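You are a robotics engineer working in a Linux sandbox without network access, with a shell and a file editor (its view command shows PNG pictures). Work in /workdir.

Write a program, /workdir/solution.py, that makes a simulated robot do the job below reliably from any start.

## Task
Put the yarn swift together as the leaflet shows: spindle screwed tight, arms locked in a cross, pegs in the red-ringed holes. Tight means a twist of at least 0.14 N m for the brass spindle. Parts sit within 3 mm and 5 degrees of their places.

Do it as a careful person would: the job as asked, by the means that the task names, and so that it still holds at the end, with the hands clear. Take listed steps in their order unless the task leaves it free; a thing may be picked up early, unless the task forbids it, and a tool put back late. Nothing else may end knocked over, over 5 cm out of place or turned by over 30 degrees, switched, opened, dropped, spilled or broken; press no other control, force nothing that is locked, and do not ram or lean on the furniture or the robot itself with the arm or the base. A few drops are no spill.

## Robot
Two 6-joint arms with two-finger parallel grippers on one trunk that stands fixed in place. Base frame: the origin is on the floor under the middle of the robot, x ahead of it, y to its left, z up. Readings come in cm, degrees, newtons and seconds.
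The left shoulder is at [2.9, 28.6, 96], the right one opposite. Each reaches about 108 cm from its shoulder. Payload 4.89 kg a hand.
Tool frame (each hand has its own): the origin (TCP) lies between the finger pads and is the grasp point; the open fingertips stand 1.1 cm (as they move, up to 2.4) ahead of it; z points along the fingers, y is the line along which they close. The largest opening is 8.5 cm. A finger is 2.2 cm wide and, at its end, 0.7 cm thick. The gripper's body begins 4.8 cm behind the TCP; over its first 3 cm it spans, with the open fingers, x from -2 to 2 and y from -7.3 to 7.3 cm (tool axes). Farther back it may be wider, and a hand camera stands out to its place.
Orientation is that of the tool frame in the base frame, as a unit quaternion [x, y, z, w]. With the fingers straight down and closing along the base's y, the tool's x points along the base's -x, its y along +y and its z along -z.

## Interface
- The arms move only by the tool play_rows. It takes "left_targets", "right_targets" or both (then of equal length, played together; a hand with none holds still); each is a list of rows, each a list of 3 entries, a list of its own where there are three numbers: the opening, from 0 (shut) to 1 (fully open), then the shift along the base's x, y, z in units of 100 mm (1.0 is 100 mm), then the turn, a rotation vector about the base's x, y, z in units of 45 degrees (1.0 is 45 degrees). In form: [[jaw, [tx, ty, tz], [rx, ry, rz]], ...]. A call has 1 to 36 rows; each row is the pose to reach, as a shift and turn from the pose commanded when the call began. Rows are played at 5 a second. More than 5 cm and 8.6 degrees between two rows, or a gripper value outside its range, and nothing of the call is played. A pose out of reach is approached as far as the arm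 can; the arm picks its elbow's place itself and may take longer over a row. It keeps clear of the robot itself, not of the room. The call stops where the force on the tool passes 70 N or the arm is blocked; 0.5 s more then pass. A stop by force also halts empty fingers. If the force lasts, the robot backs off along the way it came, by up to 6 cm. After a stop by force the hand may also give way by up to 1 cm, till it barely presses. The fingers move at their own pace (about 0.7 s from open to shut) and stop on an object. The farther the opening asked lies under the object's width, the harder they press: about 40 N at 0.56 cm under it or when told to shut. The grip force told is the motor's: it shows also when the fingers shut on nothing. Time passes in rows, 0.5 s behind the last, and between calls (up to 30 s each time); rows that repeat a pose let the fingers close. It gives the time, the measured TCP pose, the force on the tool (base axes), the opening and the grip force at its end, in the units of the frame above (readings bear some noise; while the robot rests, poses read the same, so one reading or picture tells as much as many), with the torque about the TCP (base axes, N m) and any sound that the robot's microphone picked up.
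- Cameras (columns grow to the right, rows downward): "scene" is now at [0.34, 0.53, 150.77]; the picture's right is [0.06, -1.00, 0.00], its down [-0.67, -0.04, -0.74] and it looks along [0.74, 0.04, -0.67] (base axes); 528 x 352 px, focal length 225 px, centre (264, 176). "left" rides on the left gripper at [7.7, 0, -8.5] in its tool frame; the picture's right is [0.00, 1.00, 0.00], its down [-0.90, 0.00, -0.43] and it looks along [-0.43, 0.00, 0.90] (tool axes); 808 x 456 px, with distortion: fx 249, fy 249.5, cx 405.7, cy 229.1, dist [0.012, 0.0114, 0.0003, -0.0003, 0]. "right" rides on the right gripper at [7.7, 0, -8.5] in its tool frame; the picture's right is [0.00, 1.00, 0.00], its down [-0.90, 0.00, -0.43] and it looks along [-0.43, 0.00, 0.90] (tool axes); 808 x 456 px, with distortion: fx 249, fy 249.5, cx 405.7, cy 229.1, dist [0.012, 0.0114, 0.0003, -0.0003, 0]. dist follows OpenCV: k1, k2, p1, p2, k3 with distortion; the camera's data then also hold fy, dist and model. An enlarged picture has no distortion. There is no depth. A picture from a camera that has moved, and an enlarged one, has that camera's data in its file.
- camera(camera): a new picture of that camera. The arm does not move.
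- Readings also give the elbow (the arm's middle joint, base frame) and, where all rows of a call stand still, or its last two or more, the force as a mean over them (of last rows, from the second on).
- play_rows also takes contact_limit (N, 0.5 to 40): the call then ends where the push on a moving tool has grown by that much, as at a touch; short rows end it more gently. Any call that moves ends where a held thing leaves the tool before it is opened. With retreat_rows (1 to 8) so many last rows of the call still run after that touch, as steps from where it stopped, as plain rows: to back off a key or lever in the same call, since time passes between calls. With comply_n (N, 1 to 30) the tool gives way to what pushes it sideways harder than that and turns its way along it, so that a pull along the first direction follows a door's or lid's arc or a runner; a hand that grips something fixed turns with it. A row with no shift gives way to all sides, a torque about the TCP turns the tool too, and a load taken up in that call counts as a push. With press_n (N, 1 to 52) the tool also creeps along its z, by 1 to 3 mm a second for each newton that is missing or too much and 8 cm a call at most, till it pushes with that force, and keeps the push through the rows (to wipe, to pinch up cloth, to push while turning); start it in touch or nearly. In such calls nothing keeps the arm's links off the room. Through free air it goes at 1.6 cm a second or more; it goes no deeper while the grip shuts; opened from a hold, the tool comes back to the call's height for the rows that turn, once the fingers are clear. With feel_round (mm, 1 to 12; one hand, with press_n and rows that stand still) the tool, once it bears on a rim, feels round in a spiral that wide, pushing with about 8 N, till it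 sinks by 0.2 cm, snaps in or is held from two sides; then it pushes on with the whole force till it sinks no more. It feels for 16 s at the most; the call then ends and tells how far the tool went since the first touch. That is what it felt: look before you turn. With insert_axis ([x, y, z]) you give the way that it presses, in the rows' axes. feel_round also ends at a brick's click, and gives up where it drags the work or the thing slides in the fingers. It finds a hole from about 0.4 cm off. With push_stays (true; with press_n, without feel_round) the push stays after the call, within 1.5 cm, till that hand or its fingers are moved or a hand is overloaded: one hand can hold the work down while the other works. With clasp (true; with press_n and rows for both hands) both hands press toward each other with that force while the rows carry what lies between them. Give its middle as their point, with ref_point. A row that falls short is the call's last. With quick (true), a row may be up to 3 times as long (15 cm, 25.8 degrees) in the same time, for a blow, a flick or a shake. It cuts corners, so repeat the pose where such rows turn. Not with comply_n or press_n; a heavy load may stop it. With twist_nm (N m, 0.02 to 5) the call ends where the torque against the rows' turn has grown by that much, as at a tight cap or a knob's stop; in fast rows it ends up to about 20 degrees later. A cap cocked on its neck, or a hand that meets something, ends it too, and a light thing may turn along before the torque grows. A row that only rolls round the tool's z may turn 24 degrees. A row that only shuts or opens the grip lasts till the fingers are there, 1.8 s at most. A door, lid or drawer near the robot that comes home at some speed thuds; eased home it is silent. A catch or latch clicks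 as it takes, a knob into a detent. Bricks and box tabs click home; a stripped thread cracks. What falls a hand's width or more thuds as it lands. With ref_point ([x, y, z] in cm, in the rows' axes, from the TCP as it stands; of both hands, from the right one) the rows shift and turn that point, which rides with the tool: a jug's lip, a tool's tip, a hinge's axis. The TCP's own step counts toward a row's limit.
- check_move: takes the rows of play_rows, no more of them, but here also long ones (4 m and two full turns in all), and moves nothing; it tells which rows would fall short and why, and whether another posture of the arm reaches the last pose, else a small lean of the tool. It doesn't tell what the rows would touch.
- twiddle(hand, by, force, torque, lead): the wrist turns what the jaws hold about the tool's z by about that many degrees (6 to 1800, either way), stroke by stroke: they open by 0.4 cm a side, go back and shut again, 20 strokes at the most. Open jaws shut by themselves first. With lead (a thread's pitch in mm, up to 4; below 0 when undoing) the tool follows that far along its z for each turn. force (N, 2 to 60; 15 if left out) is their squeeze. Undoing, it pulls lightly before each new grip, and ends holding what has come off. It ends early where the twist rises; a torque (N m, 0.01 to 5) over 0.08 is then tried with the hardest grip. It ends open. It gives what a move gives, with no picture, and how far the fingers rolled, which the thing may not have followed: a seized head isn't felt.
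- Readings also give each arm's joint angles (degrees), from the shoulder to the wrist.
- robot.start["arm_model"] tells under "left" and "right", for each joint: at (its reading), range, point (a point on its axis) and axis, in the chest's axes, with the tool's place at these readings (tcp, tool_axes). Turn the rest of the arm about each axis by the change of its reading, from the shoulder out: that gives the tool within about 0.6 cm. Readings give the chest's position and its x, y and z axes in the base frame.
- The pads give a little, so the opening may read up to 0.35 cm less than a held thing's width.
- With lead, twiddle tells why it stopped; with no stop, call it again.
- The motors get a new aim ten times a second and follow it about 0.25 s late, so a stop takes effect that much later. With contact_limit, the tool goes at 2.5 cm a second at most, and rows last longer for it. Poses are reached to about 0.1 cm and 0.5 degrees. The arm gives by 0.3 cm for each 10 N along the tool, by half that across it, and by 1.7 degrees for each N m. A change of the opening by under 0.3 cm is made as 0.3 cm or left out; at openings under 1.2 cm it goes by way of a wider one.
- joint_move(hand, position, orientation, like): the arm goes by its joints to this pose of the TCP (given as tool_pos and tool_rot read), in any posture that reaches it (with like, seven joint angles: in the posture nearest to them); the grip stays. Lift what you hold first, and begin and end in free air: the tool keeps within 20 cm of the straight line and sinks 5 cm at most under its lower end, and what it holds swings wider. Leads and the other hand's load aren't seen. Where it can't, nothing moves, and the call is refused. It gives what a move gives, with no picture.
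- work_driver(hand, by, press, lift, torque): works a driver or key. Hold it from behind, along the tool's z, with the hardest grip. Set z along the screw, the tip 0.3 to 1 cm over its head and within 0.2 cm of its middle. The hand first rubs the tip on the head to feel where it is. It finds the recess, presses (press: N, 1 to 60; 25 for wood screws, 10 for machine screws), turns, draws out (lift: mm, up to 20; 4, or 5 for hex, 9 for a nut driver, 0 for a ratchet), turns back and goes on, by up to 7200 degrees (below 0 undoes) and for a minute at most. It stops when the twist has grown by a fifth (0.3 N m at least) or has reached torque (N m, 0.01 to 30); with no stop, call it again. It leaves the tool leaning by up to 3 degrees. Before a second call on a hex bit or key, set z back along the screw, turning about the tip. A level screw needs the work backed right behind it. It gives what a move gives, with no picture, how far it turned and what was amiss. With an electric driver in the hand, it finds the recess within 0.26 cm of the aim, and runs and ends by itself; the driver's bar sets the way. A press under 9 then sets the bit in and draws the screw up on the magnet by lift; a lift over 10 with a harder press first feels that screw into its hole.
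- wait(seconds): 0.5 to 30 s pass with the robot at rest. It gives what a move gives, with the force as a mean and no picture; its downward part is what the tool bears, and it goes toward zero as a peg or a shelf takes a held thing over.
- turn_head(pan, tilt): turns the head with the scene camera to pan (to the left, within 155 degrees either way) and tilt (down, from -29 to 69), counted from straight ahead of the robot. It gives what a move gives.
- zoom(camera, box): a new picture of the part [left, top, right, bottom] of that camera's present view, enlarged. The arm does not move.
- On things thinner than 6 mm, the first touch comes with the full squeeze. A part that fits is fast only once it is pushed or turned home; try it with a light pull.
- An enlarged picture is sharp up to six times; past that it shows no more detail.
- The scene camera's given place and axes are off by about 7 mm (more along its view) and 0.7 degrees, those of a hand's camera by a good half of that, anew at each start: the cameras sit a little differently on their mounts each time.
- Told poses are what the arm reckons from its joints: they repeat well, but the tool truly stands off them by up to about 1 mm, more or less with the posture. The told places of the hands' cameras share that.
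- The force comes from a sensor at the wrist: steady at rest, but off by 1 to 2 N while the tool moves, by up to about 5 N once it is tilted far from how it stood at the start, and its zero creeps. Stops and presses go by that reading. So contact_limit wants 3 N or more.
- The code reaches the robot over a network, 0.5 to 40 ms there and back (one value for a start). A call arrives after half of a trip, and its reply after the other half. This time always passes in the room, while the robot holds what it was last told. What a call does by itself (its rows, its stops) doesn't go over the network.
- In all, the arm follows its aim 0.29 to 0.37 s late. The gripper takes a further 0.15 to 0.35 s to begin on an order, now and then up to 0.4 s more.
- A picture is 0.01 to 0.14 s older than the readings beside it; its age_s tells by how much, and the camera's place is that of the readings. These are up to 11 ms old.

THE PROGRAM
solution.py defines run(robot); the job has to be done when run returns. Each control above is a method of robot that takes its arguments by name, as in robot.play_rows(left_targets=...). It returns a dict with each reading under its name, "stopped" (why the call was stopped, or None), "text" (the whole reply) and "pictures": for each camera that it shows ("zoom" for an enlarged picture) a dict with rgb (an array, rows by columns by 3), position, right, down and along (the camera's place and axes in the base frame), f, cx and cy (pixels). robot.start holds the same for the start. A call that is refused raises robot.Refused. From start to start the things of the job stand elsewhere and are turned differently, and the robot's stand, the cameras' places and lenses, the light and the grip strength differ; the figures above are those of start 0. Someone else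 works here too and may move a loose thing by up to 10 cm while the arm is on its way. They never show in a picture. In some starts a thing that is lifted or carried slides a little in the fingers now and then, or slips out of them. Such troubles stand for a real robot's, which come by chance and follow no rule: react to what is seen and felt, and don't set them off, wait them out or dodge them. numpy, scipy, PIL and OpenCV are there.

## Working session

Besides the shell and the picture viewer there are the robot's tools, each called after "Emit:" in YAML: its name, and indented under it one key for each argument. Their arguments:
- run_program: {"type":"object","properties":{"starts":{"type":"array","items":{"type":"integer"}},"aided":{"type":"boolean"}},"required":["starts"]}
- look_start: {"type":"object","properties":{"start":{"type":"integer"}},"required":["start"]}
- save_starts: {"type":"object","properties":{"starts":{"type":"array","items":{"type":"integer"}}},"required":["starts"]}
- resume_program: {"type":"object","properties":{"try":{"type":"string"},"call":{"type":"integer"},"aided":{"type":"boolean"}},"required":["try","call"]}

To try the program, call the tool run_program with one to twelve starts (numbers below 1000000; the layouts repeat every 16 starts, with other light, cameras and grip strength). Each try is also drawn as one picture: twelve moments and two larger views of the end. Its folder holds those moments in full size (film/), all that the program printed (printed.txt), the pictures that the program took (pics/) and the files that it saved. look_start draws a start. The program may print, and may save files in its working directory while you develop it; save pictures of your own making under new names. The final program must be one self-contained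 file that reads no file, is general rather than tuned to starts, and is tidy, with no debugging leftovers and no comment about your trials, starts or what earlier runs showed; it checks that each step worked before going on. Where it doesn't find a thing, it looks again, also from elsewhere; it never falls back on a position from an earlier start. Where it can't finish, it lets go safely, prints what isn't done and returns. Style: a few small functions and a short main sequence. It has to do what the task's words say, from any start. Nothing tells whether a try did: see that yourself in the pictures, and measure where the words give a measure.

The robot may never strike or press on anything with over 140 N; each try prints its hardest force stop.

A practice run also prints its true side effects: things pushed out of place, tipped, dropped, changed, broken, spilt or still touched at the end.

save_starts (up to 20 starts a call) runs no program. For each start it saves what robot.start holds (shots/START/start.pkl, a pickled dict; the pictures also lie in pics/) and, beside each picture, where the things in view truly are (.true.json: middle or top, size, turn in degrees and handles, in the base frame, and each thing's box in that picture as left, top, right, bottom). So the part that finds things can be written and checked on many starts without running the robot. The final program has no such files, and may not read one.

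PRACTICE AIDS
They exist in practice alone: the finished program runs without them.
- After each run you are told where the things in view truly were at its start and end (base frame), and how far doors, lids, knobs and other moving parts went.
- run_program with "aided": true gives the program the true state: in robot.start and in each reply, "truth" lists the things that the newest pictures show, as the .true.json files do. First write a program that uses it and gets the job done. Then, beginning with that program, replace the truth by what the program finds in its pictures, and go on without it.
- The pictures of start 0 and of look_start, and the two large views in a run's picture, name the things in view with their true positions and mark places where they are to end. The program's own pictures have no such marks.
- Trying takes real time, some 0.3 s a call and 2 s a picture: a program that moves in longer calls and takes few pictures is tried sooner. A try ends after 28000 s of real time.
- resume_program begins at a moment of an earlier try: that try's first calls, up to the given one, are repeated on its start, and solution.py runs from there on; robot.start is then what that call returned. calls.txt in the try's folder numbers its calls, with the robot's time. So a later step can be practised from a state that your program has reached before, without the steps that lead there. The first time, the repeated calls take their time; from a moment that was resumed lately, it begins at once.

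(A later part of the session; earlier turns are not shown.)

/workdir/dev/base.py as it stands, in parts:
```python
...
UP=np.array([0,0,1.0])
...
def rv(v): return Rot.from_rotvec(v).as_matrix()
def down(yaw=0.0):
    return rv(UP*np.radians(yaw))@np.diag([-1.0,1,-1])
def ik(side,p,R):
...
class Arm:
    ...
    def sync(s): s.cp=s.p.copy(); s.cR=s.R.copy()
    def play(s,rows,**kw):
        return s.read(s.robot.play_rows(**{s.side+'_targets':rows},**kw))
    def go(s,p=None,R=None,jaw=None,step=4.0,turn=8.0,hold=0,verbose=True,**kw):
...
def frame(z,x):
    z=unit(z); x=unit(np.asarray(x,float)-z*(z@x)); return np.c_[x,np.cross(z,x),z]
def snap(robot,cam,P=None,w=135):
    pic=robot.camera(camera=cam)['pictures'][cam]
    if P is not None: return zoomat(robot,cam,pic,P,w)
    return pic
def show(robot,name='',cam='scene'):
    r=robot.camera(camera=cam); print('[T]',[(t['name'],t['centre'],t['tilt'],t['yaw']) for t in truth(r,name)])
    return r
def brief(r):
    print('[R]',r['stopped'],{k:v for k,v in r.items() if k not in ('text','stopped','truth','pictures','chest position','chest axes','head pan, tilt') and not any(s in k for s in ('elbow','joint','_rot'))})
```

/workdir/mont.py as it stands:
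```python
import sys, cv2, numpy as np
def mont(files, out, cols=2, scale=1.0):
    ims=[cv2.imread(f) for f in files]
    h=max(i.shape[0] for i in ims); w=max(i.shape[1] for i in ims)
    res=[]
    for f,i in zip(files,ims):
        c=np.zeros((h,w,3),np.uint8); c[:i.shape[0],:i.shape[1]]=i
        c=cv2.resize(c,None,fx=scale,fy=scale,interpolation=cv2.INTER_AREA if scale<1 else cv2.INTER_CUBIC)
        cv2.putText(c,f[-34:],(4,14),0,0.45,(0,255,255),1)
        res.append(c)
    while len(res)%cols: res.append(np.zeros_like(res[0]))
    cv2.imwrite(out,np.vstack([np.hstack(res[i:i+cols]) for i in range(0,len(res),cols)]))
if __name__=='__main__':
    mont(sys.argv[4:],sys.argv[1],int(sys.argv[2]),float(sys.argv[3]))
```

Emit:
resume_program:
  try: "006_start0"
  call: 65
  aided: true

```text
start 0: the program ran to its end; ended at 255 s after 27 calls; force stops 0; side effects: none; picture: runs/007_start0/film.png
truly, at the start (base frame, cm): bearing ring middle [77.5, -28.5, 76.3], turned -90.0 degrees; pale swift arm middle [96.9, 12.9, 76.0], turned -85.0 degrees; dark swift arm middle [94.5, -27.2, 76.0], turned 77.0 degrees; yarn peg middle [76.5, 38.0, 80.3], turned -90.0 degrees; yarn peg middle [76.5, 33.2, 80.3], turned -90.0 degrees; yarn peg middle [76.5, 28.4, 80.3], turned -90.0 degrees; yarn peg middle [76.5, 23.6, 80.3], turned -90.0 degrees; brass spindle middle [83.4, -23.3, 76.5], turned -53.0 degrees; swift foot middle [81.5, 3.0, 76.6], turned -90.0 degrees
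truly, at the end (base frame, cm): bearing ring middle [81.5, 3.1, 80.1], turned -90.0 degrees; pale swift arm middle [96.9, 12.9, 76.0], turned -85.0 degrees; dark swift arm middle [94.5, -27.2, 76.0], turned 77.0 degrees; yarn peg middle [76.5, 38.0, 80.3], turned -90.0 degrees; yarn peg middle [76.5, 33.2, 80.3], turned -90.0 degrees; yarn peg middle [76.5, 28.4, 80.3], turned -90.0 degrees; yarn peg middle [76.5, 23.6, 80.3], turned -90.0 degrees; brass spindle middle [81.5, 3.0, 80.4], turned -80.0 degrees; swift foot middle [81.5, 3.0, 76.6], turned -90.0 degrees; yarn swift project board middle [81.5, 3.0, 75.4], turned -90.0 degrees
 rot err [ 0.   -0.11 -0.11] F [ 0.5 -0.5  1.3] T [0.09 0.04 0.03] w 3.61 g 39.7 stop stopped in row 11 (right hand): the force on the tool changed by as much as was asked; the commanded pose now lies on the row's line, as far along as the tool got
right t 251.5 p [81.47  3.02 81.89] err [0.   0.01 0.  ] rot err [0. 0. 0.] F [ 0.1 -0.7  0.6] T [0.11 0.03 0.02] w 5.09 g 0.0 stop None
right t 252.6 p [81.47  3.   88.9 ] err [ 0.   -0.01  0.01] rot err [0. 0. 0.] F [ 0.5 -0.2 -0.2] T [0.03 0.07 0.  ] w 5.09 g 0.1 stop None
[T] [('bearing ring', [81.5, 3.1, 80.1], 0, -90.0)]
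right t 254.9 p [ 70.02 -25.02  95.04] err [ 0.02 -0.02  0.04] rot err [ 0.23 -0.11  0.  ] F [ 0.8 -0.8  0.1] T [0.12 0.15 0.  ] w 5.09 g 0.1 stop None
0 (array([  5.48808296,  86.44072826,   0.        ,   0.        ,
        86.44072826,  90.        , 100.48808296]), np.float64(-0.4506536740651086)) (array([  5.48808296,  86.44072826,   0.        ,   0.        ,
        86.44072826,  90.        , 100.48808296]), np.float64(-0.4506536740651086))
10 (array([ 2.88601932, 78.82988219,  0.        , 16.64892809, 96.86467177,
       80.09552839, 98.00610823]), np.float64(0.8593743142963177)) (array([  8.03063294,  86.4825451 ,   0.        ,   0.        ,
        84.20584779,  99.7399528 , 103.22463837]), np.float64(-1.90852746146345))
20 (array([  0.31411137,  75.48614998,   0.        ,  25.31695962,
       102.73378501,  70.08960656,  95.65301617]), np.float64(1.982552532589807)) (array([ 10.43243505,  86.90115822,   0.        ,   0.        ,
        81.3691361 , 109.24987462, 106.37129184]), np.float64(-3.477559379152936))
30 (array([ -2.13495106,  74.21455758,   0.        ,  30.55323215,
       106.42077848,  60.04133995,  93.30735534]), np.float64(2.882070908710091)) (array([ 12.62445328,  87.63716278,   0.        ,   0.        ,
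        77.72158067, 118.45906494, 110.14480808]), np.float64(-5.1298109797531595))
0 (array([ 2.38602201, 77.55220119,  0.        , 18.39395371, 95.9461549 ,
       90.        , 97.38602201]), np.float64(1.0485533843678354))
10 (array([ -0.27581451,  74.07544477,   0.        ,  26.32052978,
       101.2279739 ,  80.0343203 ,  94.79672618]), np.float64(2.142136698793834))
20 (array([ -2.89459047,  72.37431469,   0.        ,  31.4430099 ,
       104.58341289,  70.01407726,  92.24039648]), np.float64(3.0513045313078777))
30 (array([ -5.37661608,  71.9029949 ,   0.        ,  34.86009951,
       106.54565763,  60.00071463,  89.5651233 ]), np.float64(3.745122103427917))
```

```bash
cd /workdir; grep "^left t\|^right t\|^\[R" runs/007_start0/printed.txt | cut -c1-170; cat runs/007_start0/calls.txt | tail -1; python3 mont.py v/b.png 3 0.6 $(ls runs/007_start0/pics/*zoom.png | tail -6)
```

```text
right t 231.1 p [ 78.7  -15.87  90.93] err [-0.03 -0.02 -0.01] rot err [0. 0. 0.] F [-1.7 -3.5  1.2] T [-0.17  0.02 -0.06] w 4.64 g 0.1 stop None
left t 232.1 p [81.43  2.97 88.71] err [-0.03 -0.03 -0.09] rot err [0. 0. 0.] F [ 0.5  0.3 -0.4] T [-0.03  0.08  0.  ] w 4.14 g 0.1 stop None
left t 234.3 p [71.98 24.98 97.98] err [-0.02 -0.02 -0.02] rot err [-0.11 -0.    0.  ] F [-0.1 -0.5 -0.2] T [ 0.08 -0.02  0.01] w 4.14 g 0.0 stop None
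right t 238.1 p [ 77.48 -28.5   85.95] err [-0.02  0.   -0.05] rot err [0.   0.23 0.  ] F [ 0.2 -0.2  0.1] T [0.03 0.05 0.  ] w 5.55 g 0.0 stop None
right t 240.0 p [ 77.5  -28.47  78.08] err [ 0.    0.03 -0.02] rot err [ 0.   -0.11 -0.11] F [ 0.2 -0.6  0.6] T [0.09 0.06 0.02] w 5.55 g 0.1 stop None
right t 241.8 p [ 77.49 -28.46  78.09] err [-0.01  0.04 -0.01] rot err [ 0.   -0.11 -0.11] F [ 0.1 -0.8  0.9] T [0.1  0.04 0.01] w 3.61 g 39.9 stop None
right t 243.5 p [ 77.49 -28.46  87.97] err [-0.01  0.04 -0.03] rot err [ 0.   -0.11 -0.11] F [-0.4 -2.  -0.5] T [ 0.29 -0.06 -0.01] w 3.61 g 39.6 stop None
right t 245.8 p [81.4   3.   86.97] err [-0.1   0.   -0.03] rot err [ 0.   -0.11 -0.11] F [-0.4 -1.1  0.8] T [ 0.16 -0.06  0.  ] w 3.61 g 39.1 stop None
right t 246.6 p [81.48  3.02 85.98] err [-0.02  0.02 -0.02] rot err [ 0.   -0.11 -0.11] F [ 0.4 -1.   0.2] T [ 0.15  0.08 -0.02] w 3.61 g 39.1 stop None
right t 249.7 p [81.47  3.01 81.89] err [-0.03  0.01  0.19] rot err [ 0.   -0.11 -0.11] F [ 0.5 -0.5  1.3] T [0.09 0.04 0.03] w 3.61 g 39.7 stop stopped in row 11 (right 
right t 251.5 p [81.47  3.02 81.89] err [0.   0.01 0.  ] rot err [0. 0. 0.] F [ 0.1 -0.7  0.6] T [0.11 0.03 0.02] w 5.09 g 0.0 stop None
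right t 252.6 p [81.47  3.   88.9 ] err [ 0.   -0.01  0.01] rot err [0. 0. 0.] F [ 0.5 -0.2 -0.2] T [0.03 0.07 0.  ] w 5.09 g 0.1 stop None
right t 254.9 p [ 70.02 -25.02  95.04] err [ 0.02 -0.02  0.04] rot err [ 0.23 -0.11  0.  ] F [ 0.8 -0.8  0.1] T [0.12 0.15 0.  ] w 5.09 g 0.1 stop None
92 254.9 s play_rows
```

View /workdir/v/b.png

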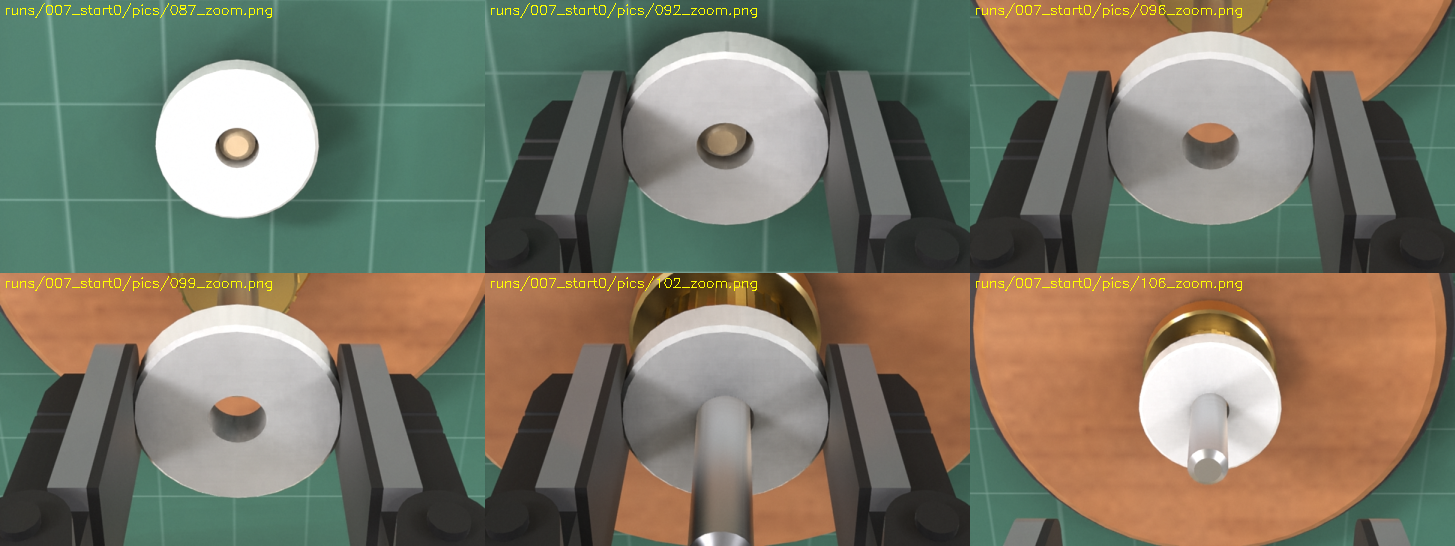

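```bash
cd /workdir; cat > dev/t5.py <<'E'
def dirv(a): return np.array([np.cos(np.radians(a)),np.sin(np.radians(a)),0])
def run(robot):
    r=robot.wait(seconds=0.5); robot.start=r
    L,R=Arm(robot,'left'),Arm(robot,'right'); R.jaw=0.6; L.jaw=0.5
    F=np.array([81.5,3,0])
    def bar(A,name,C,d,off,roll,yaw,zlow):
        G=C-off*d
        R0=frame(-UP,d); Rg=rv(d*np.radians(roll))@R0
        print(ik(A.side,G+UP*1.1,Rg),ik(A.side,G+UP*6,Rg))
        A.go(G+UP*6,Rg,jaw=0.6); snap(robot,A.side,C,135)
        A.go(G+UP*1.0,step=1.5,contact_limit=6)
        A.go(jaw=0,hold=3); snap(robot,A.side,C,135)
        A.go(A.cp+UP*2,step=1); snap(robot,A.side,C+UP*2,135); show(robot,name,A.side)
        A.go(A.cp+UP*8+[-5,0,0],R0,step=2);show(robot,name,A.side)
        e=dirv(yaw)
        A.go(F+UP*88-off*e,frame(-UP,e),step=2,turn=5); show(robot,name,A.side)
        A.go(F+UP*86.8-off*e); snap(robot,A.side,F+UP*85,100); 
        return e
    e=bar(L,'pale',np.array([96.9,12.9,76.9]),dirv(-85),7,5,-100,0)
    L.go(F+UP*83.2-7*e,step=0.4,contact_limit=4); snap(robot,'left',F+UP*83,100); show(robot,'pale','left')
E
cat dev/base.py dev/t5.py > solution.py
```

```text
(no output)
```

Emit:
resume_program:
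  try: "007_start0"
  call: 92
  aided: true

```text
start 0: the program ran to its end; ended at 273 s after 23 calls; force stops 0; side effects: swift lower is still touched; picture: runs/008_start0/film.png
truly, at the start (base frame, cm): bearing ring middle [77.5, -28.5, 76.3], turned -90.0 degrees; pale swift arm middle [96.9, 12.9, 76.0], turned -85.0 degrees; dark swift arm middle [94.5, -27.2, 76.0], turned 77.0 degrees; yarn peg middle [76.5, 38.0, 80.3], turned -90.0 degrees; yarn peg middle [76.5, 33.2, 80.3], turned -90.0 degrees; yarn peg middle [76.5, 28.4, 80.3], turned -90.0 degrees; yarn peg middle [76.5, 23.6, 80.3], turned -90.0 degrees; brass spindle middle [83.4, -23.3, 76.5], turned -53.0 degrees; swift foot middle [81.5, 3.0, 76.6], turned -90.0 degrees
truly, at the end (base frame, cm): bearing ring middle [81.5, 3.1, 80.1], turned -90.0 degrees; pale swift arm middle [81.5, 3.1, 81.5], turned -100.0 degrees; dark swift arm middle [94.5, -27.2, 76.0], turned 77.0 degrees; yarn peg middle [76.5, 28.4, 80.3], turned -90.0 degrees; yarn peg middle [76.5, 23.6, 80.3], turned -90.0 degrees; brass spindle middle [81.5, 3.0, 80.4], turned -80.0 degrees; swift foot middle [81.5, 3.0, 76.6], turned -90.0 degrees; yarn swift project board middle [81.5, 3.0, 75.4], turned -90.0 degrees; yarn swift leaflet middle [115.2, 10.3, 87.3], turned -80.0 degrees
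(array([  5.73264601,  75.63744947,   0.        ,  22.11958351,
       102.66999911,  90.92999175, 100.69274849]), np.float64(1.5148720249865448)) (array([  5.73264601,  73.95944098,   0.        ,  18.36813387,
        97.24054098,  90.92999175, 100.69274849]), np.float64(1.0456180470405485))
left t 259.1 p [96.27 19.84 82.85] err [-0.02 -0.03 -0.05] rot err [ 0.1  -0.03  0.12] F [-0.3  0.4  0. ] T [-0.05 -0.02  0.03] w 5.17 g 0.1 stop None
left t 261.8 p [96.27 19.85 77.86] err [-0.02 -0.02 -0.04] rot err [ 0.1  -0.03  0.12] F [0.1 0.1 0.2] T [-0.01  0.03  0.04] w 5.17 g 0.0 stop None
left t 263.9 p [96.23 19.83 77.96] err [-0.06 -0.04  0.06] rot err [ 0.11  0.14 -0.13] F [-0.3  0.4  2.5] T [-0.04  0.05 -0.06] w 3.19 g 40.2 stop None
left t 264.9 p [96.22 19.86 79.85] err [-0.07 -0.01 -0.05] rot err [0.18 0.06 0.12] F [ 0.3  0.  -1.9] T [0.1  0.05 0.02] w 3.19 g 39.9 stop None
[T] [('pale swift arm', [97.0, 12.9, 78.0], 4, -85.0)]
left t 266.8 p [91.24 19.85 87.88] err [-0.05 -0.02 -0.02] rot err [ 0.16  0.01 -0.06] F [ 0.2  0.  -1.2] T [0.1  0.04 0.01] w 3.19 g 39.8 stop None
[T] [('pale swift arm', [91.9, 12.9, 86.0], 1, -85.0)]
left t 269.1 p [82.73  9.89 88.  ] err [ 0.01 -0.    0.  ] rot err [-0.16  0.01  0.18] F [ 0.1  0.3 -1.3] T [0.07 0.   0.02] w 3.19 g 39.5 stop None
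[T] [('pale swift arm', [81.6, 3.0, 86.2], 1, -100.0)]
left t 269.9 p [82.68  9.9  86.74] err [-0.04  0.01 -0.06] rot err [-0.16  0.01  0.18] F [ 0.   0.1 -1.3] T [ 0.08 -0.02  0.01] w 3.19 g 40.0 stop None
left t 272.7 p [82.71  9.91 83.26] err [-0.01  0.02  0.06] rot err [0.09 0.07 0.18] F [ 0.1  0.4 -0.7] T [0.03 0.   0.02] w 3.19 g 39.8 stop stopped in row 9 (left hand): the force on the tool changed by as much as was asked; the commanded pose now lies on the row's line, as far along as the tool got
[T] [('pale swift arm', [81.5, 3.1, 81.5], 1, -100.0)]
```

```bash
cd /workdir; tail -1 runs/008_start0/calls.txt; cat > dev/t6.py <<'E'
def dirv(a): return np.array([np.cos(np.radians(a)),np.sin(np.radians(a)),0])
def run(robot):
    r=robot.wait(seconds=0.5); robot.start=r
    L,R=Arm(robot,'left'),Arm(robot,'right'); R.jaw=0.6; L.jaw=0.0
    F=np.array([81.5,3,0])
    L.go(jaw=0.6,hold=3); L.go(L.cp+UP*8); show(robot,'pale','left'); L.go([70,28,98],down(0))
    def bar(A,name,C,d,off,roll,yaw,zlow):
        G=C-off*d
        R0=frame(-UP,d); Rg=rv(d*np.radians(roll))@R0
        print(ik(A.side,G+UP*1.1,Rg),ik(A.side,G+UP*6,Rg))
        A.go(G+UP*6,Rg,jaw=0.6)
        A.go(G+UP*1.0,step=1.5,contact_limit=6)
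        A.go(jaw=0,hold=3); snap(robot,A.side,C,135)
        A.go(A.cp+UP*2,step=1)
        A.go(A.cp+UP*10+[-5,0,0],R0,step=2);show(robot,name,A.side)
        e=dirv(yaw)
        A.go(F+UP*88-off*e,frame(-UP,e),step=2,turn=5); show(robot,name,A.side)
        A.go(F+UP*86.8-off*e); snap(robot,A.side,F+UP*85,100); 
        return e
    e=bar(R,'dark',np.array([94.5,-27.2,76.9]),dirv(77),7,-3,-10,0)
    R.go(F+UP*83.2-7*e,step=0.4,contact_limit=4); snap(robot,'right',F+UP*83,100); show(robot,'arm','right')
    R.go(jaw=0.6,hold=3); R.go(R.cp+UP*8); snap(robot,'right',F+UP*83,200); show(robot,'arm','right')
    R.go([68,-20,98],down(0))
    L.go([76.5,23.6,92],down(90),jaw=0.45); snap(robot,'left',[76.5,23.6,85],200)
    L.go([76.5,23.6,84.5],step=2); L.go(jaw=0,hold=3); snap(robot,'left',[76.5,23.6,80],200)
    L.go([76.5,23.6,87],step=0.5); L.go([76.5,23.6,95]); snap(robot,'left',L.p-UP*6,200)
    show(robot,'',"left")
E
cat dev/base.py dev/t6.py > solution.py
```

```text
115 272.8 s camera
```

Emit:
resume_program:
  try: "008_start0"
  call: 115
  aided: true

```text
start 0: the program ran to its end; ended at 323 s after 41 calls; force stops 0; side effects: swift peg3 is still touched; picture: runs/009_start0/film.png
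truly, at the start (base frame, cm): bearing ring middle [77.5, -28.5, 76.3], turned -90.0 degrees; pale swift arm middle [96.9, 12.9, 76.0], turned -85.0 degrees; dark swift arm middle [94.5, -27.2, 76.0], turned 77.0 degrees; yarn peg middle [76.5, 38.0, 80.3], turned -90.0 degrees; yarn peg middle [76.5, 33.2, 80.3], turned -90.0 degrees; yarn peg middle [76.5, 28.4, 80.3], turned -90.0 degrees; yarn peg middle [76.5, 23.6, 80.3], turned -90.0 degrees; brass spindle middle [83.4, -23.3, 76.5], turned -53.0 degrees; swift foot middle [81.5, 3.0, 76.6], turned -90.0 degrees
truly, at the end (base frame, cm): pale swift arm middle [81.5, 3.0, 81.4], turned -100.0 degrees; dark swift arm middle [81.5, 3.1, 81.4], turned -10.0 degrees; yarn peg middle [76.5, 38.0, 80.3], turned -90.0 degrees; yarn peg middle [76.5, 33.2, 80.3], turned -90.0 degrees; yarn peg middle [76.5, 28.4, 80.3], turned -90.0 degrees; yarn peg middle [76.5, 23.6, 90.9], turned -90.0 degrees; brass spindle middle [81.5, 3.0, 80.4], turned -80.0 degrees; swift foot middle [81.5, 3.0, 76.6], turned -90.0 degrees; yarn swift project board middle [81.5, 3.0, 75.4], turned -90.0 degrees; yarn swift leaflet middle [115.2, 10.3, 87.3], turned -80.0 degrees
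 [('dark swift arm', [89.4, -27.2, 88.0], 2, 77.0)]
right t 302.7 p [74.59  4.2  87.98] err [-0.02 -0.02 -0.02] rot err [-0.01 -0.11  0.13] F [ 0.4 -1.1 -0.6] T [ 0.16  0.13 -0.02] w 3.23 g 39.2 stop None
[T] [('dark swift arm', [81.4, 3.0, 86.1], 2, -10.0)]
right t 303.6 p [74.61  4.19 86.82] err [ 0.   -0.03  0.02] rot err [-0.01 -0.11  0.02] F [ 0.1 -0.1 -0.4] T [0.04 0.11 0.  ] w 3.23 g 38.8 stop None
right t 306.1 p [74.62  4.16 83.22] err [ 0.01 -0.06  0.02] rot err [-0.01 -0.11  0.02] F [ 0.6 -0.3  0.8] T [-0.01  0.09 -0.02] w 3.19 g 39.0 stop None
[T] [('pale swift arm', [81.5, 3.0, 81.4], 0, -100.0), ('dark swift arm', [81.5, 3.0, 81.5], 2, -10.0)]
right t 307.9 p [74.6   4.27 83.23] err [-0.01  0.05  0.03] rot err [-0.01 -0.11  0.02] F [ 0.4 -0.5  1.9] T [0.06 0.07 0.  ] w 5.13 g 0.0 stop None
right t 309.0 p [74.54  4.15 91.15] err [-0.07 -0.07 -0.05] rot err [-0.01 -0.11  0.02] F [ 0.4 -0.9  0.5] T [0.13 0.09 0.  ] w 5.13 g 0.2 stop None
[T] [('pale swift arm', [81.5, 3.0, 81.4], 0, -100.0), ('dark swift arm', [81.5, 3.1, 81.4], 0, -10.0)]
right t 314.1 p [ 68.   -20.04  97.98] err [ 0.   -0.04 -0.02] rot err [ 0.34 -0.34  0.11] F [0.6 0.  0.1] T [-0.01  0.13  0.02] w 5.13 g 0.1 stop None
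left t 317.1 p [76.5  23.58 91.97] err [ 0.   -0.02 -0.03] rot err [0.32 0.32 0.  ] F [ 0.   0.  -0.1] T [0.01 0.   0.02] w 3.84 g 0.1 stop None
left t 318.6 p [76.5  23.59 84.49] err [ 0.   -0.01 -0.01] rot err [ 0.32  0.32 -0.08] F [-0.2 -0.1  0.4] T [ 0.02 -0.03  0.02] w 3.84 g 0.1 stop None
left t 320.6 p [76.49 23.59 84.5 ] err [-0.01 -0.01  0.  ] rot err [ 0.32 -0.16 -0.16] F [-0.1  0.   0.5] T [-0.01 -0.03  0.03] w 1.63 g 39.3 stop None
left t 322.2 p [76.48 23.59 86.96] err [-0.02 -0.01 -0.04] rot err [ 0.32 -0.16 -0.16] F [ 0.2  0.1 -0.3] T [0.   0.03 0.01] w 1.63 g 39.7 stop None
left t 323.3 p [76.47 23.58 95.03] err [-0.03 -0.02  0.03] rot err [ 0.32 -0.   -0.16] F [ 0.1  0.  -0.4] T [0.01 0.01 0.  ] w 1.63 g 40.2 stop None
[T] [('bearing ring', [81.5, 3.1, 80.1], 0, -90.0), ('pale swift arm', [81.5, 3.0, 81.4], 0, -100.0), ('dark swift arm', [81.5, 3.1, 81.4], 0, -10.0), ('yarn peg', [76.5, 38.0, 80.3], 0, -90.0), ('yarn peg', [76.5, 33.2, 80.3], 0, -90.0), ('yarn peg', [76.5, 28.4, 80.3], 0, -90.0), ('yarn peg', [76.5, 23.6, 90.9], 0, -90.0), ('brass spindle', [81.5, 3.0, 80.4], 0, -80.0), ('swift foot', [81.5, 3.0, 76.6], 0, -90.0), ('yarn swift project board', [81.5, 3.0, 75.4], 0, -90.0), ('yarn swift leaflet', [115.2, 10.3, 87.3], 0, -80.0)]
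```

```bash
cd /workdir; tail -1 runs/009_start0/calls.txt; cat > dev/t7.py <<'E'
def dirv(a): return np.array([np.cos(np.radians(a)),np.sin(np.radians(a)),0])
def run(robot):
    r=robot.wait(seconds=0.5); robot.start=r
    L,R=Arm(robot,'left'),Arm(robot,'right'); R.jaw=0.6; L.jaw=0.0
    F=np.array([81.5,3.03,0])
    H=F+12.5*dirv(80)
    L.go(H+UP*(82.3+9.2+1.0),down(90)); snap(robot,'left',H+UP*84,135)
    R.go([72,8,88],frame([1,0.6,-1],UP*1.0)); snap(robot,'right',H+UP*86,135)
    r=L.go(H+UP*(82.3+9.2-2.0),step=0.3,contact_limit=3); snap(robot,'right',H+UP*84,135); show(robot,'','right')
    r=L.go(hold=6,press_n=3); brief(r);  snap(robot,'right',H+UP*84,135); show(robot,'','right')
    r=L.go(hold=6,press_n=8); brief(r);  snap(robot,'right',H+UP*84,135); show(robot,'','right')
    L.go(L.p+UP*0.3); show(robot,'','right')
    R.go([62,-15,98],down(0))
    z=L.cp[2]
    rows=[[0.0,((12.5*(dirv(80+a)-dirv(80)))/10).tolist(),[0,0,0]] for a in np.linspace(0,60,21)[1:]]
    r=L.play(rows); brief(r); L.sync(); show(robot,'','left')
    L.go(jaw=0.45,hold=3); L.go(L.cp+UP*6); show(robot,'','left'); robot.wait(seconds=10); show(robot,'','left')
    snap(robot,'left',F+12.5*dirv(140)+UP*85,200)
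E
cat dev/base.py dev/t7.py > solution.py
```

```text
156 323.3 s camera
```

Emit:
resume_program:
  try: "009_start0"
  call: 156
  aided: true

```text
start 0: the program ran to its end; ended at 363 s after 31 calls; force stops 0; side effects: none; picture: runs/010_start0/film.png
truly, at the start (base frame, cm): bearing ring middle [77.5, -28.5, 76.3], turned -90.0 degrees; pale swift arm middle [96.9, 12.9, 76.0], turned -85.0 degrees; dark swift arm middle [94.5, -27.2, 76.0], turned 77.0 degrees; yarn peg middle [76.5, 38.0, 80.3], turned -90.0 degrees; yarn peg middle [76.5, 33.2, 80.3], turned -90.0 degrees; yarn peg middle [76.5, 28.4, 80.3], turned -90.0 degrees; yarn peg middle [76.5, 23.6, 80.3], turned -90.0 degrees; brass spindle middle [83.4, -23.3, 76.5], turned -53.0 degrees; swift foot middle [81.5, 3.0, 76.6], turned -90.0 degrees
truly, at the end (base frame, cm): pale swift arm middle [81.5, 3.0, 81.4], turned -40.0 degrees; dark swift arm middle [81.5, 3.0, 81.4], turned 49.0 degrees; yarn peg middle [76.5, 38.0, 80.3], turned -90.0 degrees; yarn peg middle [76.5, 33.2, 80.3], turned -90.0 degrees; yarn peg middle [76.5, 28.4, 80.3], turned -90.0 degrees; yarn peg middle [72.0, 11.1, 85.7], turned -72.0 degrees; brass spindle middle [81.5, 3.0, 80.4], turned -80.0 degrees; swift foot middle [81.5, 3.0, 76.6], turned -90.0 degrees; yarn swift project board middle [81.5, 3.0, 75.4], turned -90.0 degrees; yarn swift leaflet middle [115.2, 10.3, 87.3], turned -80.0 degrees
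, ('swift foot', [81.5, 3.0, 76.6], 0, -90.0), ('yarn swift project board', [81.5, 3.0, 75.4], 0, -90.0), ('yarn swift leaflet', [115.2, 10.3, 87.3], 0, -80.0)]
right t 344.1 p [ 61.99 -15.37  98.1 ] err [-0.01 -0.37  0.1 ] rot err [-0.8  -0.11  1.83] F [ 0.6 -0.6  0.8] T [0.1  0.1  0.01] w 5.13 g 0.1 stop None
[R] None {'t': 348.8, 'left_tool_pos': [71.87, 11.13, 89.13], 'left_force': [-4.0, 4.5, 5.9], 'left_ft_torque': [-0.03, -0.09, 0.05], 'left_gripper_width': 1.63, 'left_grasp_force': 39.4, 'right_tool_pos': [61.98, -15.34, 98.09], 'right_force': [0.9, -0.2, 0.8], 'right_ft_torque': [0.03, 0.14, 0.01], 'right_gripper_width': 5.13, 'right_grasp_force': 0.1, 'hardest press of base, trunk or arm so far': '33 N', 'stops so far': 1}
[T] [('pale swift arm', [81.5, 3.0, 81.5], 5, -41.0), ('dark swift arm', [81.5, 3.0, 81.5], 4, 49.0), ('yarn peg', [76.5, 38.0, 80.3], 0, -90.0), ('yarn peg', [76.5, 33.2, 80.3], 0, -90.0), ('yarn peg', [76.5, 28.4, 80.3], 0, -90.0), ('yarn peg', [72.0, 11.3, 85.0], 2, -72.0), ('brass spindle', [81.5, 3.0, 80.4], 0, -80.0), ('swift foot', [81.5, 3.0, 76.6], 0, -90.0), ('yarn swift project board', [81.5, 3.0, 75.4], 0, -90.0), ('yarn swift leaflet', [115.2, 10.3, 87.3], 0, -80.0)]
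left t 351.2 p [71.92 11.13 89.12] err [ 0.05  0.   -0.01] rot err [-0.08  0.08 -0.16] F [-0.2 -0.2  0. ] T [ 0.04 -0.03  0.02] w 3.88 g 0.1 stop None
left t 352.3 p [71.95 11.03 94.95] err [ 0.08 -0.1  -0.18] rot err [-0.08  0.08 -0.16] F [-0.2 -0.2  0.2] T [ 0.03 -0.04  0.  ] w 3.88 g 0.1 stop None
[T] [('pale swift arm', [81.5, 3.0, 81.4], 0, -40.0), ('dark swift arm', [81.5, 3.0, 81.4], 0, 49.0), ('yarn peg', [76.5, 38.0, 80.3], 0, -90.0), ('yarn peg', [76.5, 33.2, 80.3], 0, -90.0), ('yarn peg', [76.5, 28.4, 80.3], 0, -90.0), ('yarn peg', [72.0, 11.1, 85.7], 0, -72.0), ('brass spindle', [81.5, 3.0, 80.4], 0, -80.0), ('swift foot', [81.5, 3.0, 76.6], 0, -90.0), ('yarn swift project board', [81.5, 3.0, 75.4], 0, -90.0), ('yarn swift leaflet', [115.2, 10.3, 87.3], 0, -80.0)]
[T] [('pale swift arm', [81.5, 3.0, 81.4], 0, -40.0), ('dark swift arm', [81.5, 3.0, 81.4], 0, 49.0), ('yarn peg', [76.5, 38.0, 80.3], 0, -90.0), ('yarn peg', [76.5, 33.2, 80.3], 0, -90.0), ('yarn peg', [76.5, 28.4, 80.3], 0, -90.0), ('yarn peg', [72.0, 11.1, 85.7], 0, -72.0), ('brass spindle', [81.5, 3.0, 80.4], 0, -80.0), ('swift foot', [81.5, 3.0, 76.6], 0, -90.0), ('yarn swift project board', [81.5, 3.0, 75.4], 0, -90.0), ('yarn swift leaflet', [115.2, 10.3, 87.3], 0, -80.0)]
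```

```bash
cd /workdir; cat > dev/pr.py <<'E'
import sys,re
for l in open(sys.argv[1]):
    l=l.rstrip()
    if l.startswith('[T]'):
        l=' '.join(re.findall(r"\('(?:pale|dark|swift foot|yarn peg', \[[^7]|yarn peg', \[7[^6])[^)]*\)",l)).replace('swift ','')
    if l.startswith('[R]'): l=re.sub(r"'right_[^:]*: (\[[^\]]*\]|[-0-9.]*),?","",l)
    print(l[:260])
E
python3 dev/pr.py runs/010_start0/printed.txt; python3 mont.py v/b.png 3 0.6 $(ls runs/009_start0/pics/*zoom.png | tail -6) $(ls runs/010_start0/pics/*zoom.png | tail -6)
```

```text
left t 326.4 p [83.69 15.41 92.46] err [ 0.02  0.07 -0.04] rot err [-0.24  0.08 -0.16] F [-0.3  0.1  0.2] T [-0.01 -0.05  0.03] w 1.63 g 39.8 stop None
right t 331.1 p [72.02  7.66 88.12] err [ 0.02 -0.34  0.12] rot err [-0.22 -0.22  1.89] F [-1.9 -1.9  1.1] T [-0.02 -0.03  0.13] w 5.13 g 0.0 stop None
left t 334.6 p [83.69 15.37 89.44] err [ 0.02  0.03 -0.06] rot err [ 0.    0.16 -0.16] F [0.3 1.7 0.6] T [0.08 0.   0.02] w 1.63 g 40.0 stop None
('pale arm', [81.5, 3.0, 81.5], 3, -100.0) ('dark arm', [81.5, 3.0, 81.5], 3, -10.0) ('yarn peg', [83.7, 15.3, 85.3], 1, -90.0) ('foot', [81.5, 3.0, 76.6], 0, -90.0)
left t 336.7 p [83.74 15.36 89.29] err [ 0.07  0.02 -0.21] rot err [-0.08  0.08 -0.16] F [0.5 2.6 2.6] T [ 0.12 -0.04  0.05] w 1.63 g 40.0 stop None
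[R] None {'t': 336.7, 'left_tool_pos': [83.74, 15.36, 89.29], 'left_force': [0.5, 2.6, 2.6], 'left_mean force': [0.35, 2.2, 1.64], 'left_ft_torque': [0.12, -0.04, 0.05], 'left_gripper_width': 1.63, 'left_grasp_force': 40.0,       'hardest press of base, trunk 
('pale arm', [81.5, 3.0, 81.5], 4, -100.0) ('dark arm', [81.5, 3.0, 81.5], 3, -10.0) ('yarn peg', [83.7, 15.3, 85.1], 0, -90.0) ('foot', [81.5, 3.0, 76.6], 0, -90.0)
left t 338.8 p [83.84 15.51 88.96] err [ 0.1   0.15 -0.33] rot err [-0.24 -0.08  0.16] F [1.  5.2 7.1] T [-0.03 -0.04  0.08] w 1.63 g 40.2 stop None
[R] None {'t': 338.8, 'left_tool_pos': [83.84, 15.51, 88.96], 'left_force': [1.0, 5.2, 7.1], 'left_mean force': [0.76, 4.29, 5.57], 'left_ft_torque': [-0.03, -0.04, 0.08], 'left_gripper_width': 1.63, 'left_grasp_force': 40.2,       'hardest press of base, trun
('pale arm', [81.5, 3.0, 81.5], 5, -101.0) ('dark arm', [81.5, 3.0, 81.5], 5, -11.0) ('yarn peg', [83.8, 15.4, 84.8], 2, -90.0) ('foot', [81.5, 3.0, 76.6], 0, -90.0)
left t 339.7 p [83.8  15.45 89.08] err [-0.04 -0.06 -0.18] rot err [ 0.32 -0.16  0.  ] F [1.1 4.5 3.7] T [ 0.17 -0.06  0.06] w 1.63 g 39.4 stop None
('pale arm', [81.5, 3.0, 81.5], 5, -101.0) ('dark arm', [81.5, 3.0, 81.5], 4, -11.0) ('yarn peg', [83.8, 15.4, 84.9], 1, -90.0) ('foot', [81.5, 3.0, 76.6], 0, -90.0)
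right t 344.1 p [ 61.99 -15.37  98.1 ] err [-0.01 -0.37  0.1 ] rot err [-0.8  -0.11  1.83] F [ 0.6 -0.6  0.8] T [0.1  0.1  0.01] w 5.13 g 0.1 stop None
[R] None {'t': 348.8, 'left_tool_pos': [71.87, 11.13, 89.13], 'left_force': [-4.0, 4.5, 5.9], 'left_ft_torque': [-0.03, -0.09, 0.05], 'left_gripper_width': 1.63, 'left_grasp_force': 39.4,      'hardest press of base, trunk or arm so far': '33 N', 'stops so far
('pale arm', [81.5, 3.0, 81.5], 5, -41.0) ('dark arm', [81.5, 3.0, 81.5], 4, 49.0) ('yarn peg', [72.0, 11.3, 85.0], 2, -72.0) ('foot', [81.5, 3.0, 76.6], 0, -90.0)
left t 351.2 p [71.92 11.13 89.12] err [ 0.05  0.   -0.01] rot err [-0.08  0.08 -0.16] F [-0.2 -0.2  0. ] T [ 0.04 -0.03  0.02] w 3.88 g 0.1 stop None
left t 352.3 p [71.95 11.03 94.95] err [ 0.08 -0.1  -0.18] rot err [-0.08  0.08 -0.16] F [-0.2 -0.2  0.2] T [ 0.03 -0.04  0.  ] w 3.88 g 0.1 stop None
('pale arm', [81.5, 3.0, 81.4], 0, -40.0) ('dark arm', [81.5, 3.0, 81.4], 0, 49.0) ('yarn peg', [72.0, 11.1, 85.7], 0, -72.0) ('foot', [81.5, 3.0, 76.6], 0, -90.0)
('pale arm', [81.5, 3.0, 81.4], 0, -40.0) ('dark arm', [81.5, 3.0, 81.4], 0, 49.0) ('yarn peg', [72.0, 11.1, 85.7], 0, -72.0) ('foot', [81.5, 3.0, 76.6], 0, -90.0)
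```

View /workdir/v/b.png

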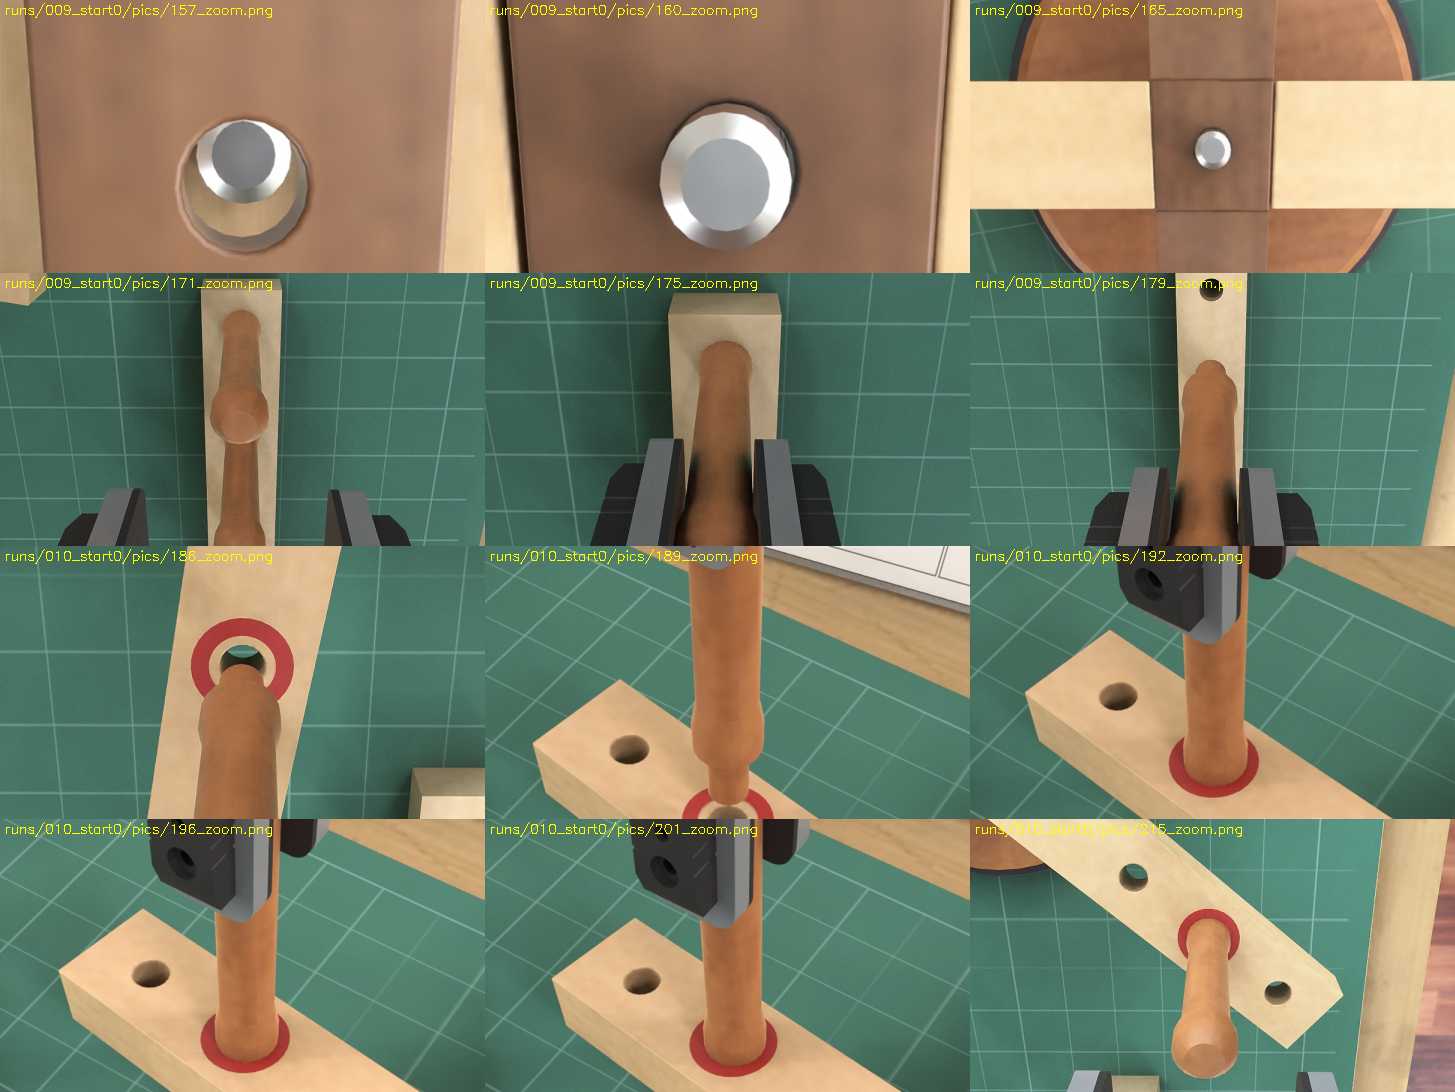

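```bash
cd /workdir; mkdir -p src
cat > src/a_core.py <<'E'
"""Assembles the yarn swift: spindle, bearing ring, pale arm, dark arm, four pegs.

Lengths are in cm and angles in degrees; a pose is a 4 x 4 matrix in the base frame.
"""
from itertools import product

import cv2
import numpy as np
from scipy.optimize import least_squares
from scipy.spatial.distance import cdist
from scipy.spatial.transform import Rotation

X, Y, Z = np.eye(3)
BENCH_GUESS = 75.0  # only aims the first looks; the height is then measured
FULL_OPENING = 8.5
FINGERTIP = 2.35  # ahead of the TCP when the fingers are nearly shut


class Failed(Exception):
    """A step did not work."""


# ---------------------------------------------------------------- geometry

def unit(v):
    return v / (np.linalg.norm(v, axis=-1, keepdims=True) + 1e-12)


def pose(shift=(0, 0, 0), turn=(0, 0, 0)):
    """The pose (or poses) with this shift and this rotation vector."""
    shift, turn = np.broadcast_arrays(np.asarray(shift, float), np.asarray(turn, float))
    T = np.zeros(shift.shape[:-1] + (4, 4))
    T[..., :3, :3] = Rotation.from_rotvec(np.radians(turn)).as_matrix()
    T[..., :3, 3], T[..., 3, 3] = shift, 1
    return T


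def frame(origin, z, x):
    """The pose with this z axis and its x axis as near to x as can be."""
    z = unit(z)
    y = unit(np.cross(z, x))
    return np.vstack([np.c_[np.cross(y, z), y, z, origin], [0, 0, 0, 1]])


def inv(T):
    return np.linalg.inv(T)


def at(T, point=(0, 0, 0)):
    """Where a point of this frame lies."""
    return np.asarray(point, float) @ T[:3, :3].T + T[:3, 3]


def turned(T, turn, about):
    return pose(about, turn) @ pose(-about) @ T


def turn_between(A, B):
    return np.degrees(Rotation.from_matrix(B[:3, :3] @ A[:3, :3].T).as_rotvec())


def heading(angle):
    return np.array([np.cos(np.radians(angle)), np.sin(np.radians(angle)), 0])


def bearing(v):
    return np.degrees(np.arctan2(v[1], v[0]))


def wrapped(angle, period=360):
    return (angle + period / 2) % period - period / 2


def angle_between(a, b):
    return np.degrees(np.arccos(np.clip(unit(a) @ unit(b), -1, 1)))


def gap(a, b):
    """The level distance between two points."""
    return np.hypot(*(a - b)[:2])

E
cat > src/c_hand.py <<'E'

# ---------------------------------------------------------------- hands

def camera_pose(picture):
    return frame(picture["position"], np.array(picture["along"]), np.array(picture["right"]))


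class Hand:
    """One arm with its gripper and its camera."""

    UPPER_ARM, FOREARM, OFFSET, WRIST, TOOL = 42.5, 39.2, 13.4, 10.0, 24.2

    def __init__(self, robot, side):
        self.robot, self.side, self.sign = robot, side, 1 if side == "left" else -1
        self.base = np.add(robot.start["chest position"], robot.start["arm_model"][side]["point"][0])
        self.jaw = 1.0
        self.read(robot.start)
        self.lens = robot.start["pictures"][side]
        self.mount = inv(self.pose) @ camera_pose(self.lens)
        self.mount_error = np.eye(4)

    def read(self, reply):
        self.pose = np.eye(4)
        self.pose[:3, :3] = Rotation.from_quat(reply[self.side + "_tool_rot"]).as_matrix()
        self.pose[:3, 3] = reply[self.side + "_tool_pos"]
        self.width = reply[self.side + "_gripper_width"]
        self.force = np.array(reply[self.side + "_force"])
        self.torque = np.array(reply[self.side + "_ft_torque"])
        return reply

    def posture(self, T):
        """The reach to spare, the wrist's roll and the height of the forearm's end at a tool pose."""
        wrist = at(T, -self.TOOL * Z) - self.base
        swing = np.degrees(np.arcsin(self.OFFSET / max(np.hypot(*wrist[:2]), self.OFFSET)))
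        across = heading(bearing(wrist) + self.sign * swing + 90)
        link = unit(np.cross(T[:3, 2], across))
        end = wrist - self.WRIST * link
        spare = self.UPPER_ARM + self.FOREARM - np.linalg.norm(end - (end @ across) * across)
        return spare, bearing([-link @ T[:3, 0], link @ T[:3, 1]]), end[2] + self.base[2]

    def spare(self, T):
        """The reach to spare at a pose; below zero where the wrist cannot roll that far."""
        spare, roll, _ = self.posture(T)
        return spare if abs(roll) < 170 else -1

    def outward(self, point):
        """The level direction in which the arm stretches to get to a point."""
        way = point - self.base
        return heading(bearing(way) + self.sign * np.degrees(self.OFFSET / np.hypot(*way[:2])))

    def upright(self, point, roll=0):
        """Fingers down at a point; with no roll the camera is on the robot's side."""
        return frame(point, -Z, -heading(bearing(self.outward(point)) + roll))

    def drawn_in(self, T):
        """The pose, drawn towards the shoulder until it is well within reach."""
        while self.posture(T)[0] < 1.5 and gap(at(T), self.base) > 50:
            T = pose(-0.5 * self.outward(at(T))) @ T
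        return T

    def play(self, shifts, turns, **options):
        """Plays shifts and turns from the present pose. Tells whether they were stopped."""
        rows = [[self.jaw, (s / 10).tolist(), (t / 45).tolist()] for s, t in zip(shifts, turns)]
        return bool(self.read(self.robot.play_rows(**{self.side + "_targets": rows}, **options))["stopped"])

    def go(self, T, step=3.0, **options):
        """Moves in a straight line, turning the way round that the wrist allows."""
        start = self.pose
        shift, turn = at(T) - at(start), turn_between(start, T)
        rolls = [self.posture(pose(f * shift) @ turned(start, f * turn, at(start)))[1] for f in np.linspace(0, 1, 20)]
        if np.abs(np.diff(rolls)).max() > 180 and np.linalg.norm(turn) > 20:
            turn = turn - 360 * unit(turn)
        count = int(max(np.linalg.norm(shift) / step, np.linalg.norm(turn) / 5.3)) + 2
        eased = np.r_[(1 - np.cos(np.linspace(0, np.pi, count + 1))) / 2, 1]
        for first in range(0, count + 1, 36):
            part = (eased[first + 1:first + 37] - eased[first])[:, None]
            if self.play(part * shift, part * turn, **options):
                return True
        return False

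    def shift(self, by, step=3.0, **options):
        return self.go(pose(by) @ self.pose, step, **options)

    def travel(self, T, height):
        """Goes to a pose with the TCP at least this high on the way."""
        if gap(at(T), at(self.pose)) > 1 or np.linalg.norm(turn_between(self.pose, T)) > 10:
            for end in (self.pose, T):
                if at(end)[2] < height - 0.5 and self.go(self.drawn_in(pose((height - at(end)[2]) * Z) @ end)):
                    raise Failed("the way is blocked")
        if self.go(T):
            raise Failed("the way is blocked")

    def open_to(self, width):
        self.jaw = float(np.clip(width / FULL_OPENING, 0, 1))
        self.play(np.zeros((3, 3)), np.zeros((3, 3)))

    def look(self, points, rows=1.0):
        """An enlarged picture of these points, from the given upper share of the camera's view."""
        lens, (height, width) = self.lens, self.lens["rgb"].shape[:2]
        seen = at(inv(self.pose @ self.mount @ self.mount_error), np.reshape(points, (-1, 3)))
        pixels = seen[:, :2] / np.maximum(seen[:, 2:], 1) * lens["f"] + [lens["cx"], lens["cy"]]
        low, high = (np.clip(p, 0, [width, height * rows]) for p in (pixels.min(0), pixels.max(0)))
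        half = np.array([width, height]) / 2 * np.clip(max((high - low) / [width, height]), 1 / 6, 0.8)
        middle = np.clip((low + high) / 2, half, [width, height] - half)
        box = [int(v) for v in np.r_[middle - half, middle + half]]
        picture = self.robot.zoom(camera=self.side, box=box)["pictures"]["zoom"]
        return View(picture, self.mount_error)

E
cat > dev/collect.py <<'E'
class View:
    def __init__(s,p,e): s.p=p
def tr(r,name):
    T=r['truth']; T=T['things'] if isinstance(T,dict) else T
    return [t for t in T if name in t['name']]
VIEWS=[(8,0,11,0,0,0),(8,0,11,80,0,0),(8,0,11,160,0,0),(8,0,11,-80,0,0),(8,0,11,-160,0,0),(4,0,10,0,25,0),(12,0,20,-90,0,0),(5,7,10,0,10,15),(5,-7,10,0,10,-15)]
def run(robot):
    import pickle
    hands=[Hand(robot,s) for s in ('left','right')]
    out={'survey':[],'cal':{}, 'lens':{h.side:(h.mount,{k:v for k,v in h.lens.items() if k!='rgb'}) for h in hands}}
    foot=None
    for h in hands: h.travel(h.upright(np.array([55,40*h.sign,102.])),100)
    for h in hands:
        for y in (36,10):
            T=h.drawn_in(frame([82,y*h.sign,100],-Z,-X)); T=turned(T,-Y*8,at(T))
            h.travel(T,100)
            r=robot.zoom(camera=h.side,box=[134,0,674,304]); out['survey'].append((h.side,r['pictures']['zoom'],r['truth']))
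            if tr(r,'foot'): foot=np.array(tr(r,'foot')[0]['centre'])+1.5*Z
        h.travel(h.upright(np.array([55,40*h.sign,102.])),100)
    out['foot']=foot
    for h in hands:
        o=h.outward(foot); t=np.cross(Z,o); L=[]
        for back,side,up,roll,lo,ls in VIEWS:
            T=h.upright(foot-back*o+side*t+up*Z,roll); T=h.drawn_in(turned(T,-t*lo-o*ls,at(T)))
            h.travel(T,0)
            v=h.look([foot+d for d in (2.5*X,-2.5*X,2.5*Y,-2.5*Y)]); L.append((v.p,h.pose))
        out['cal'][h.side]=L
        h.travel(h.upright(np.array([55,40*h.sign,102.])),100)
    pickle.dump(out,open('data.pkl','wb'))
E
cat src/a_core.py src/c_hand.py dev/collect.py > solution.py
```

```text
(no output)
```

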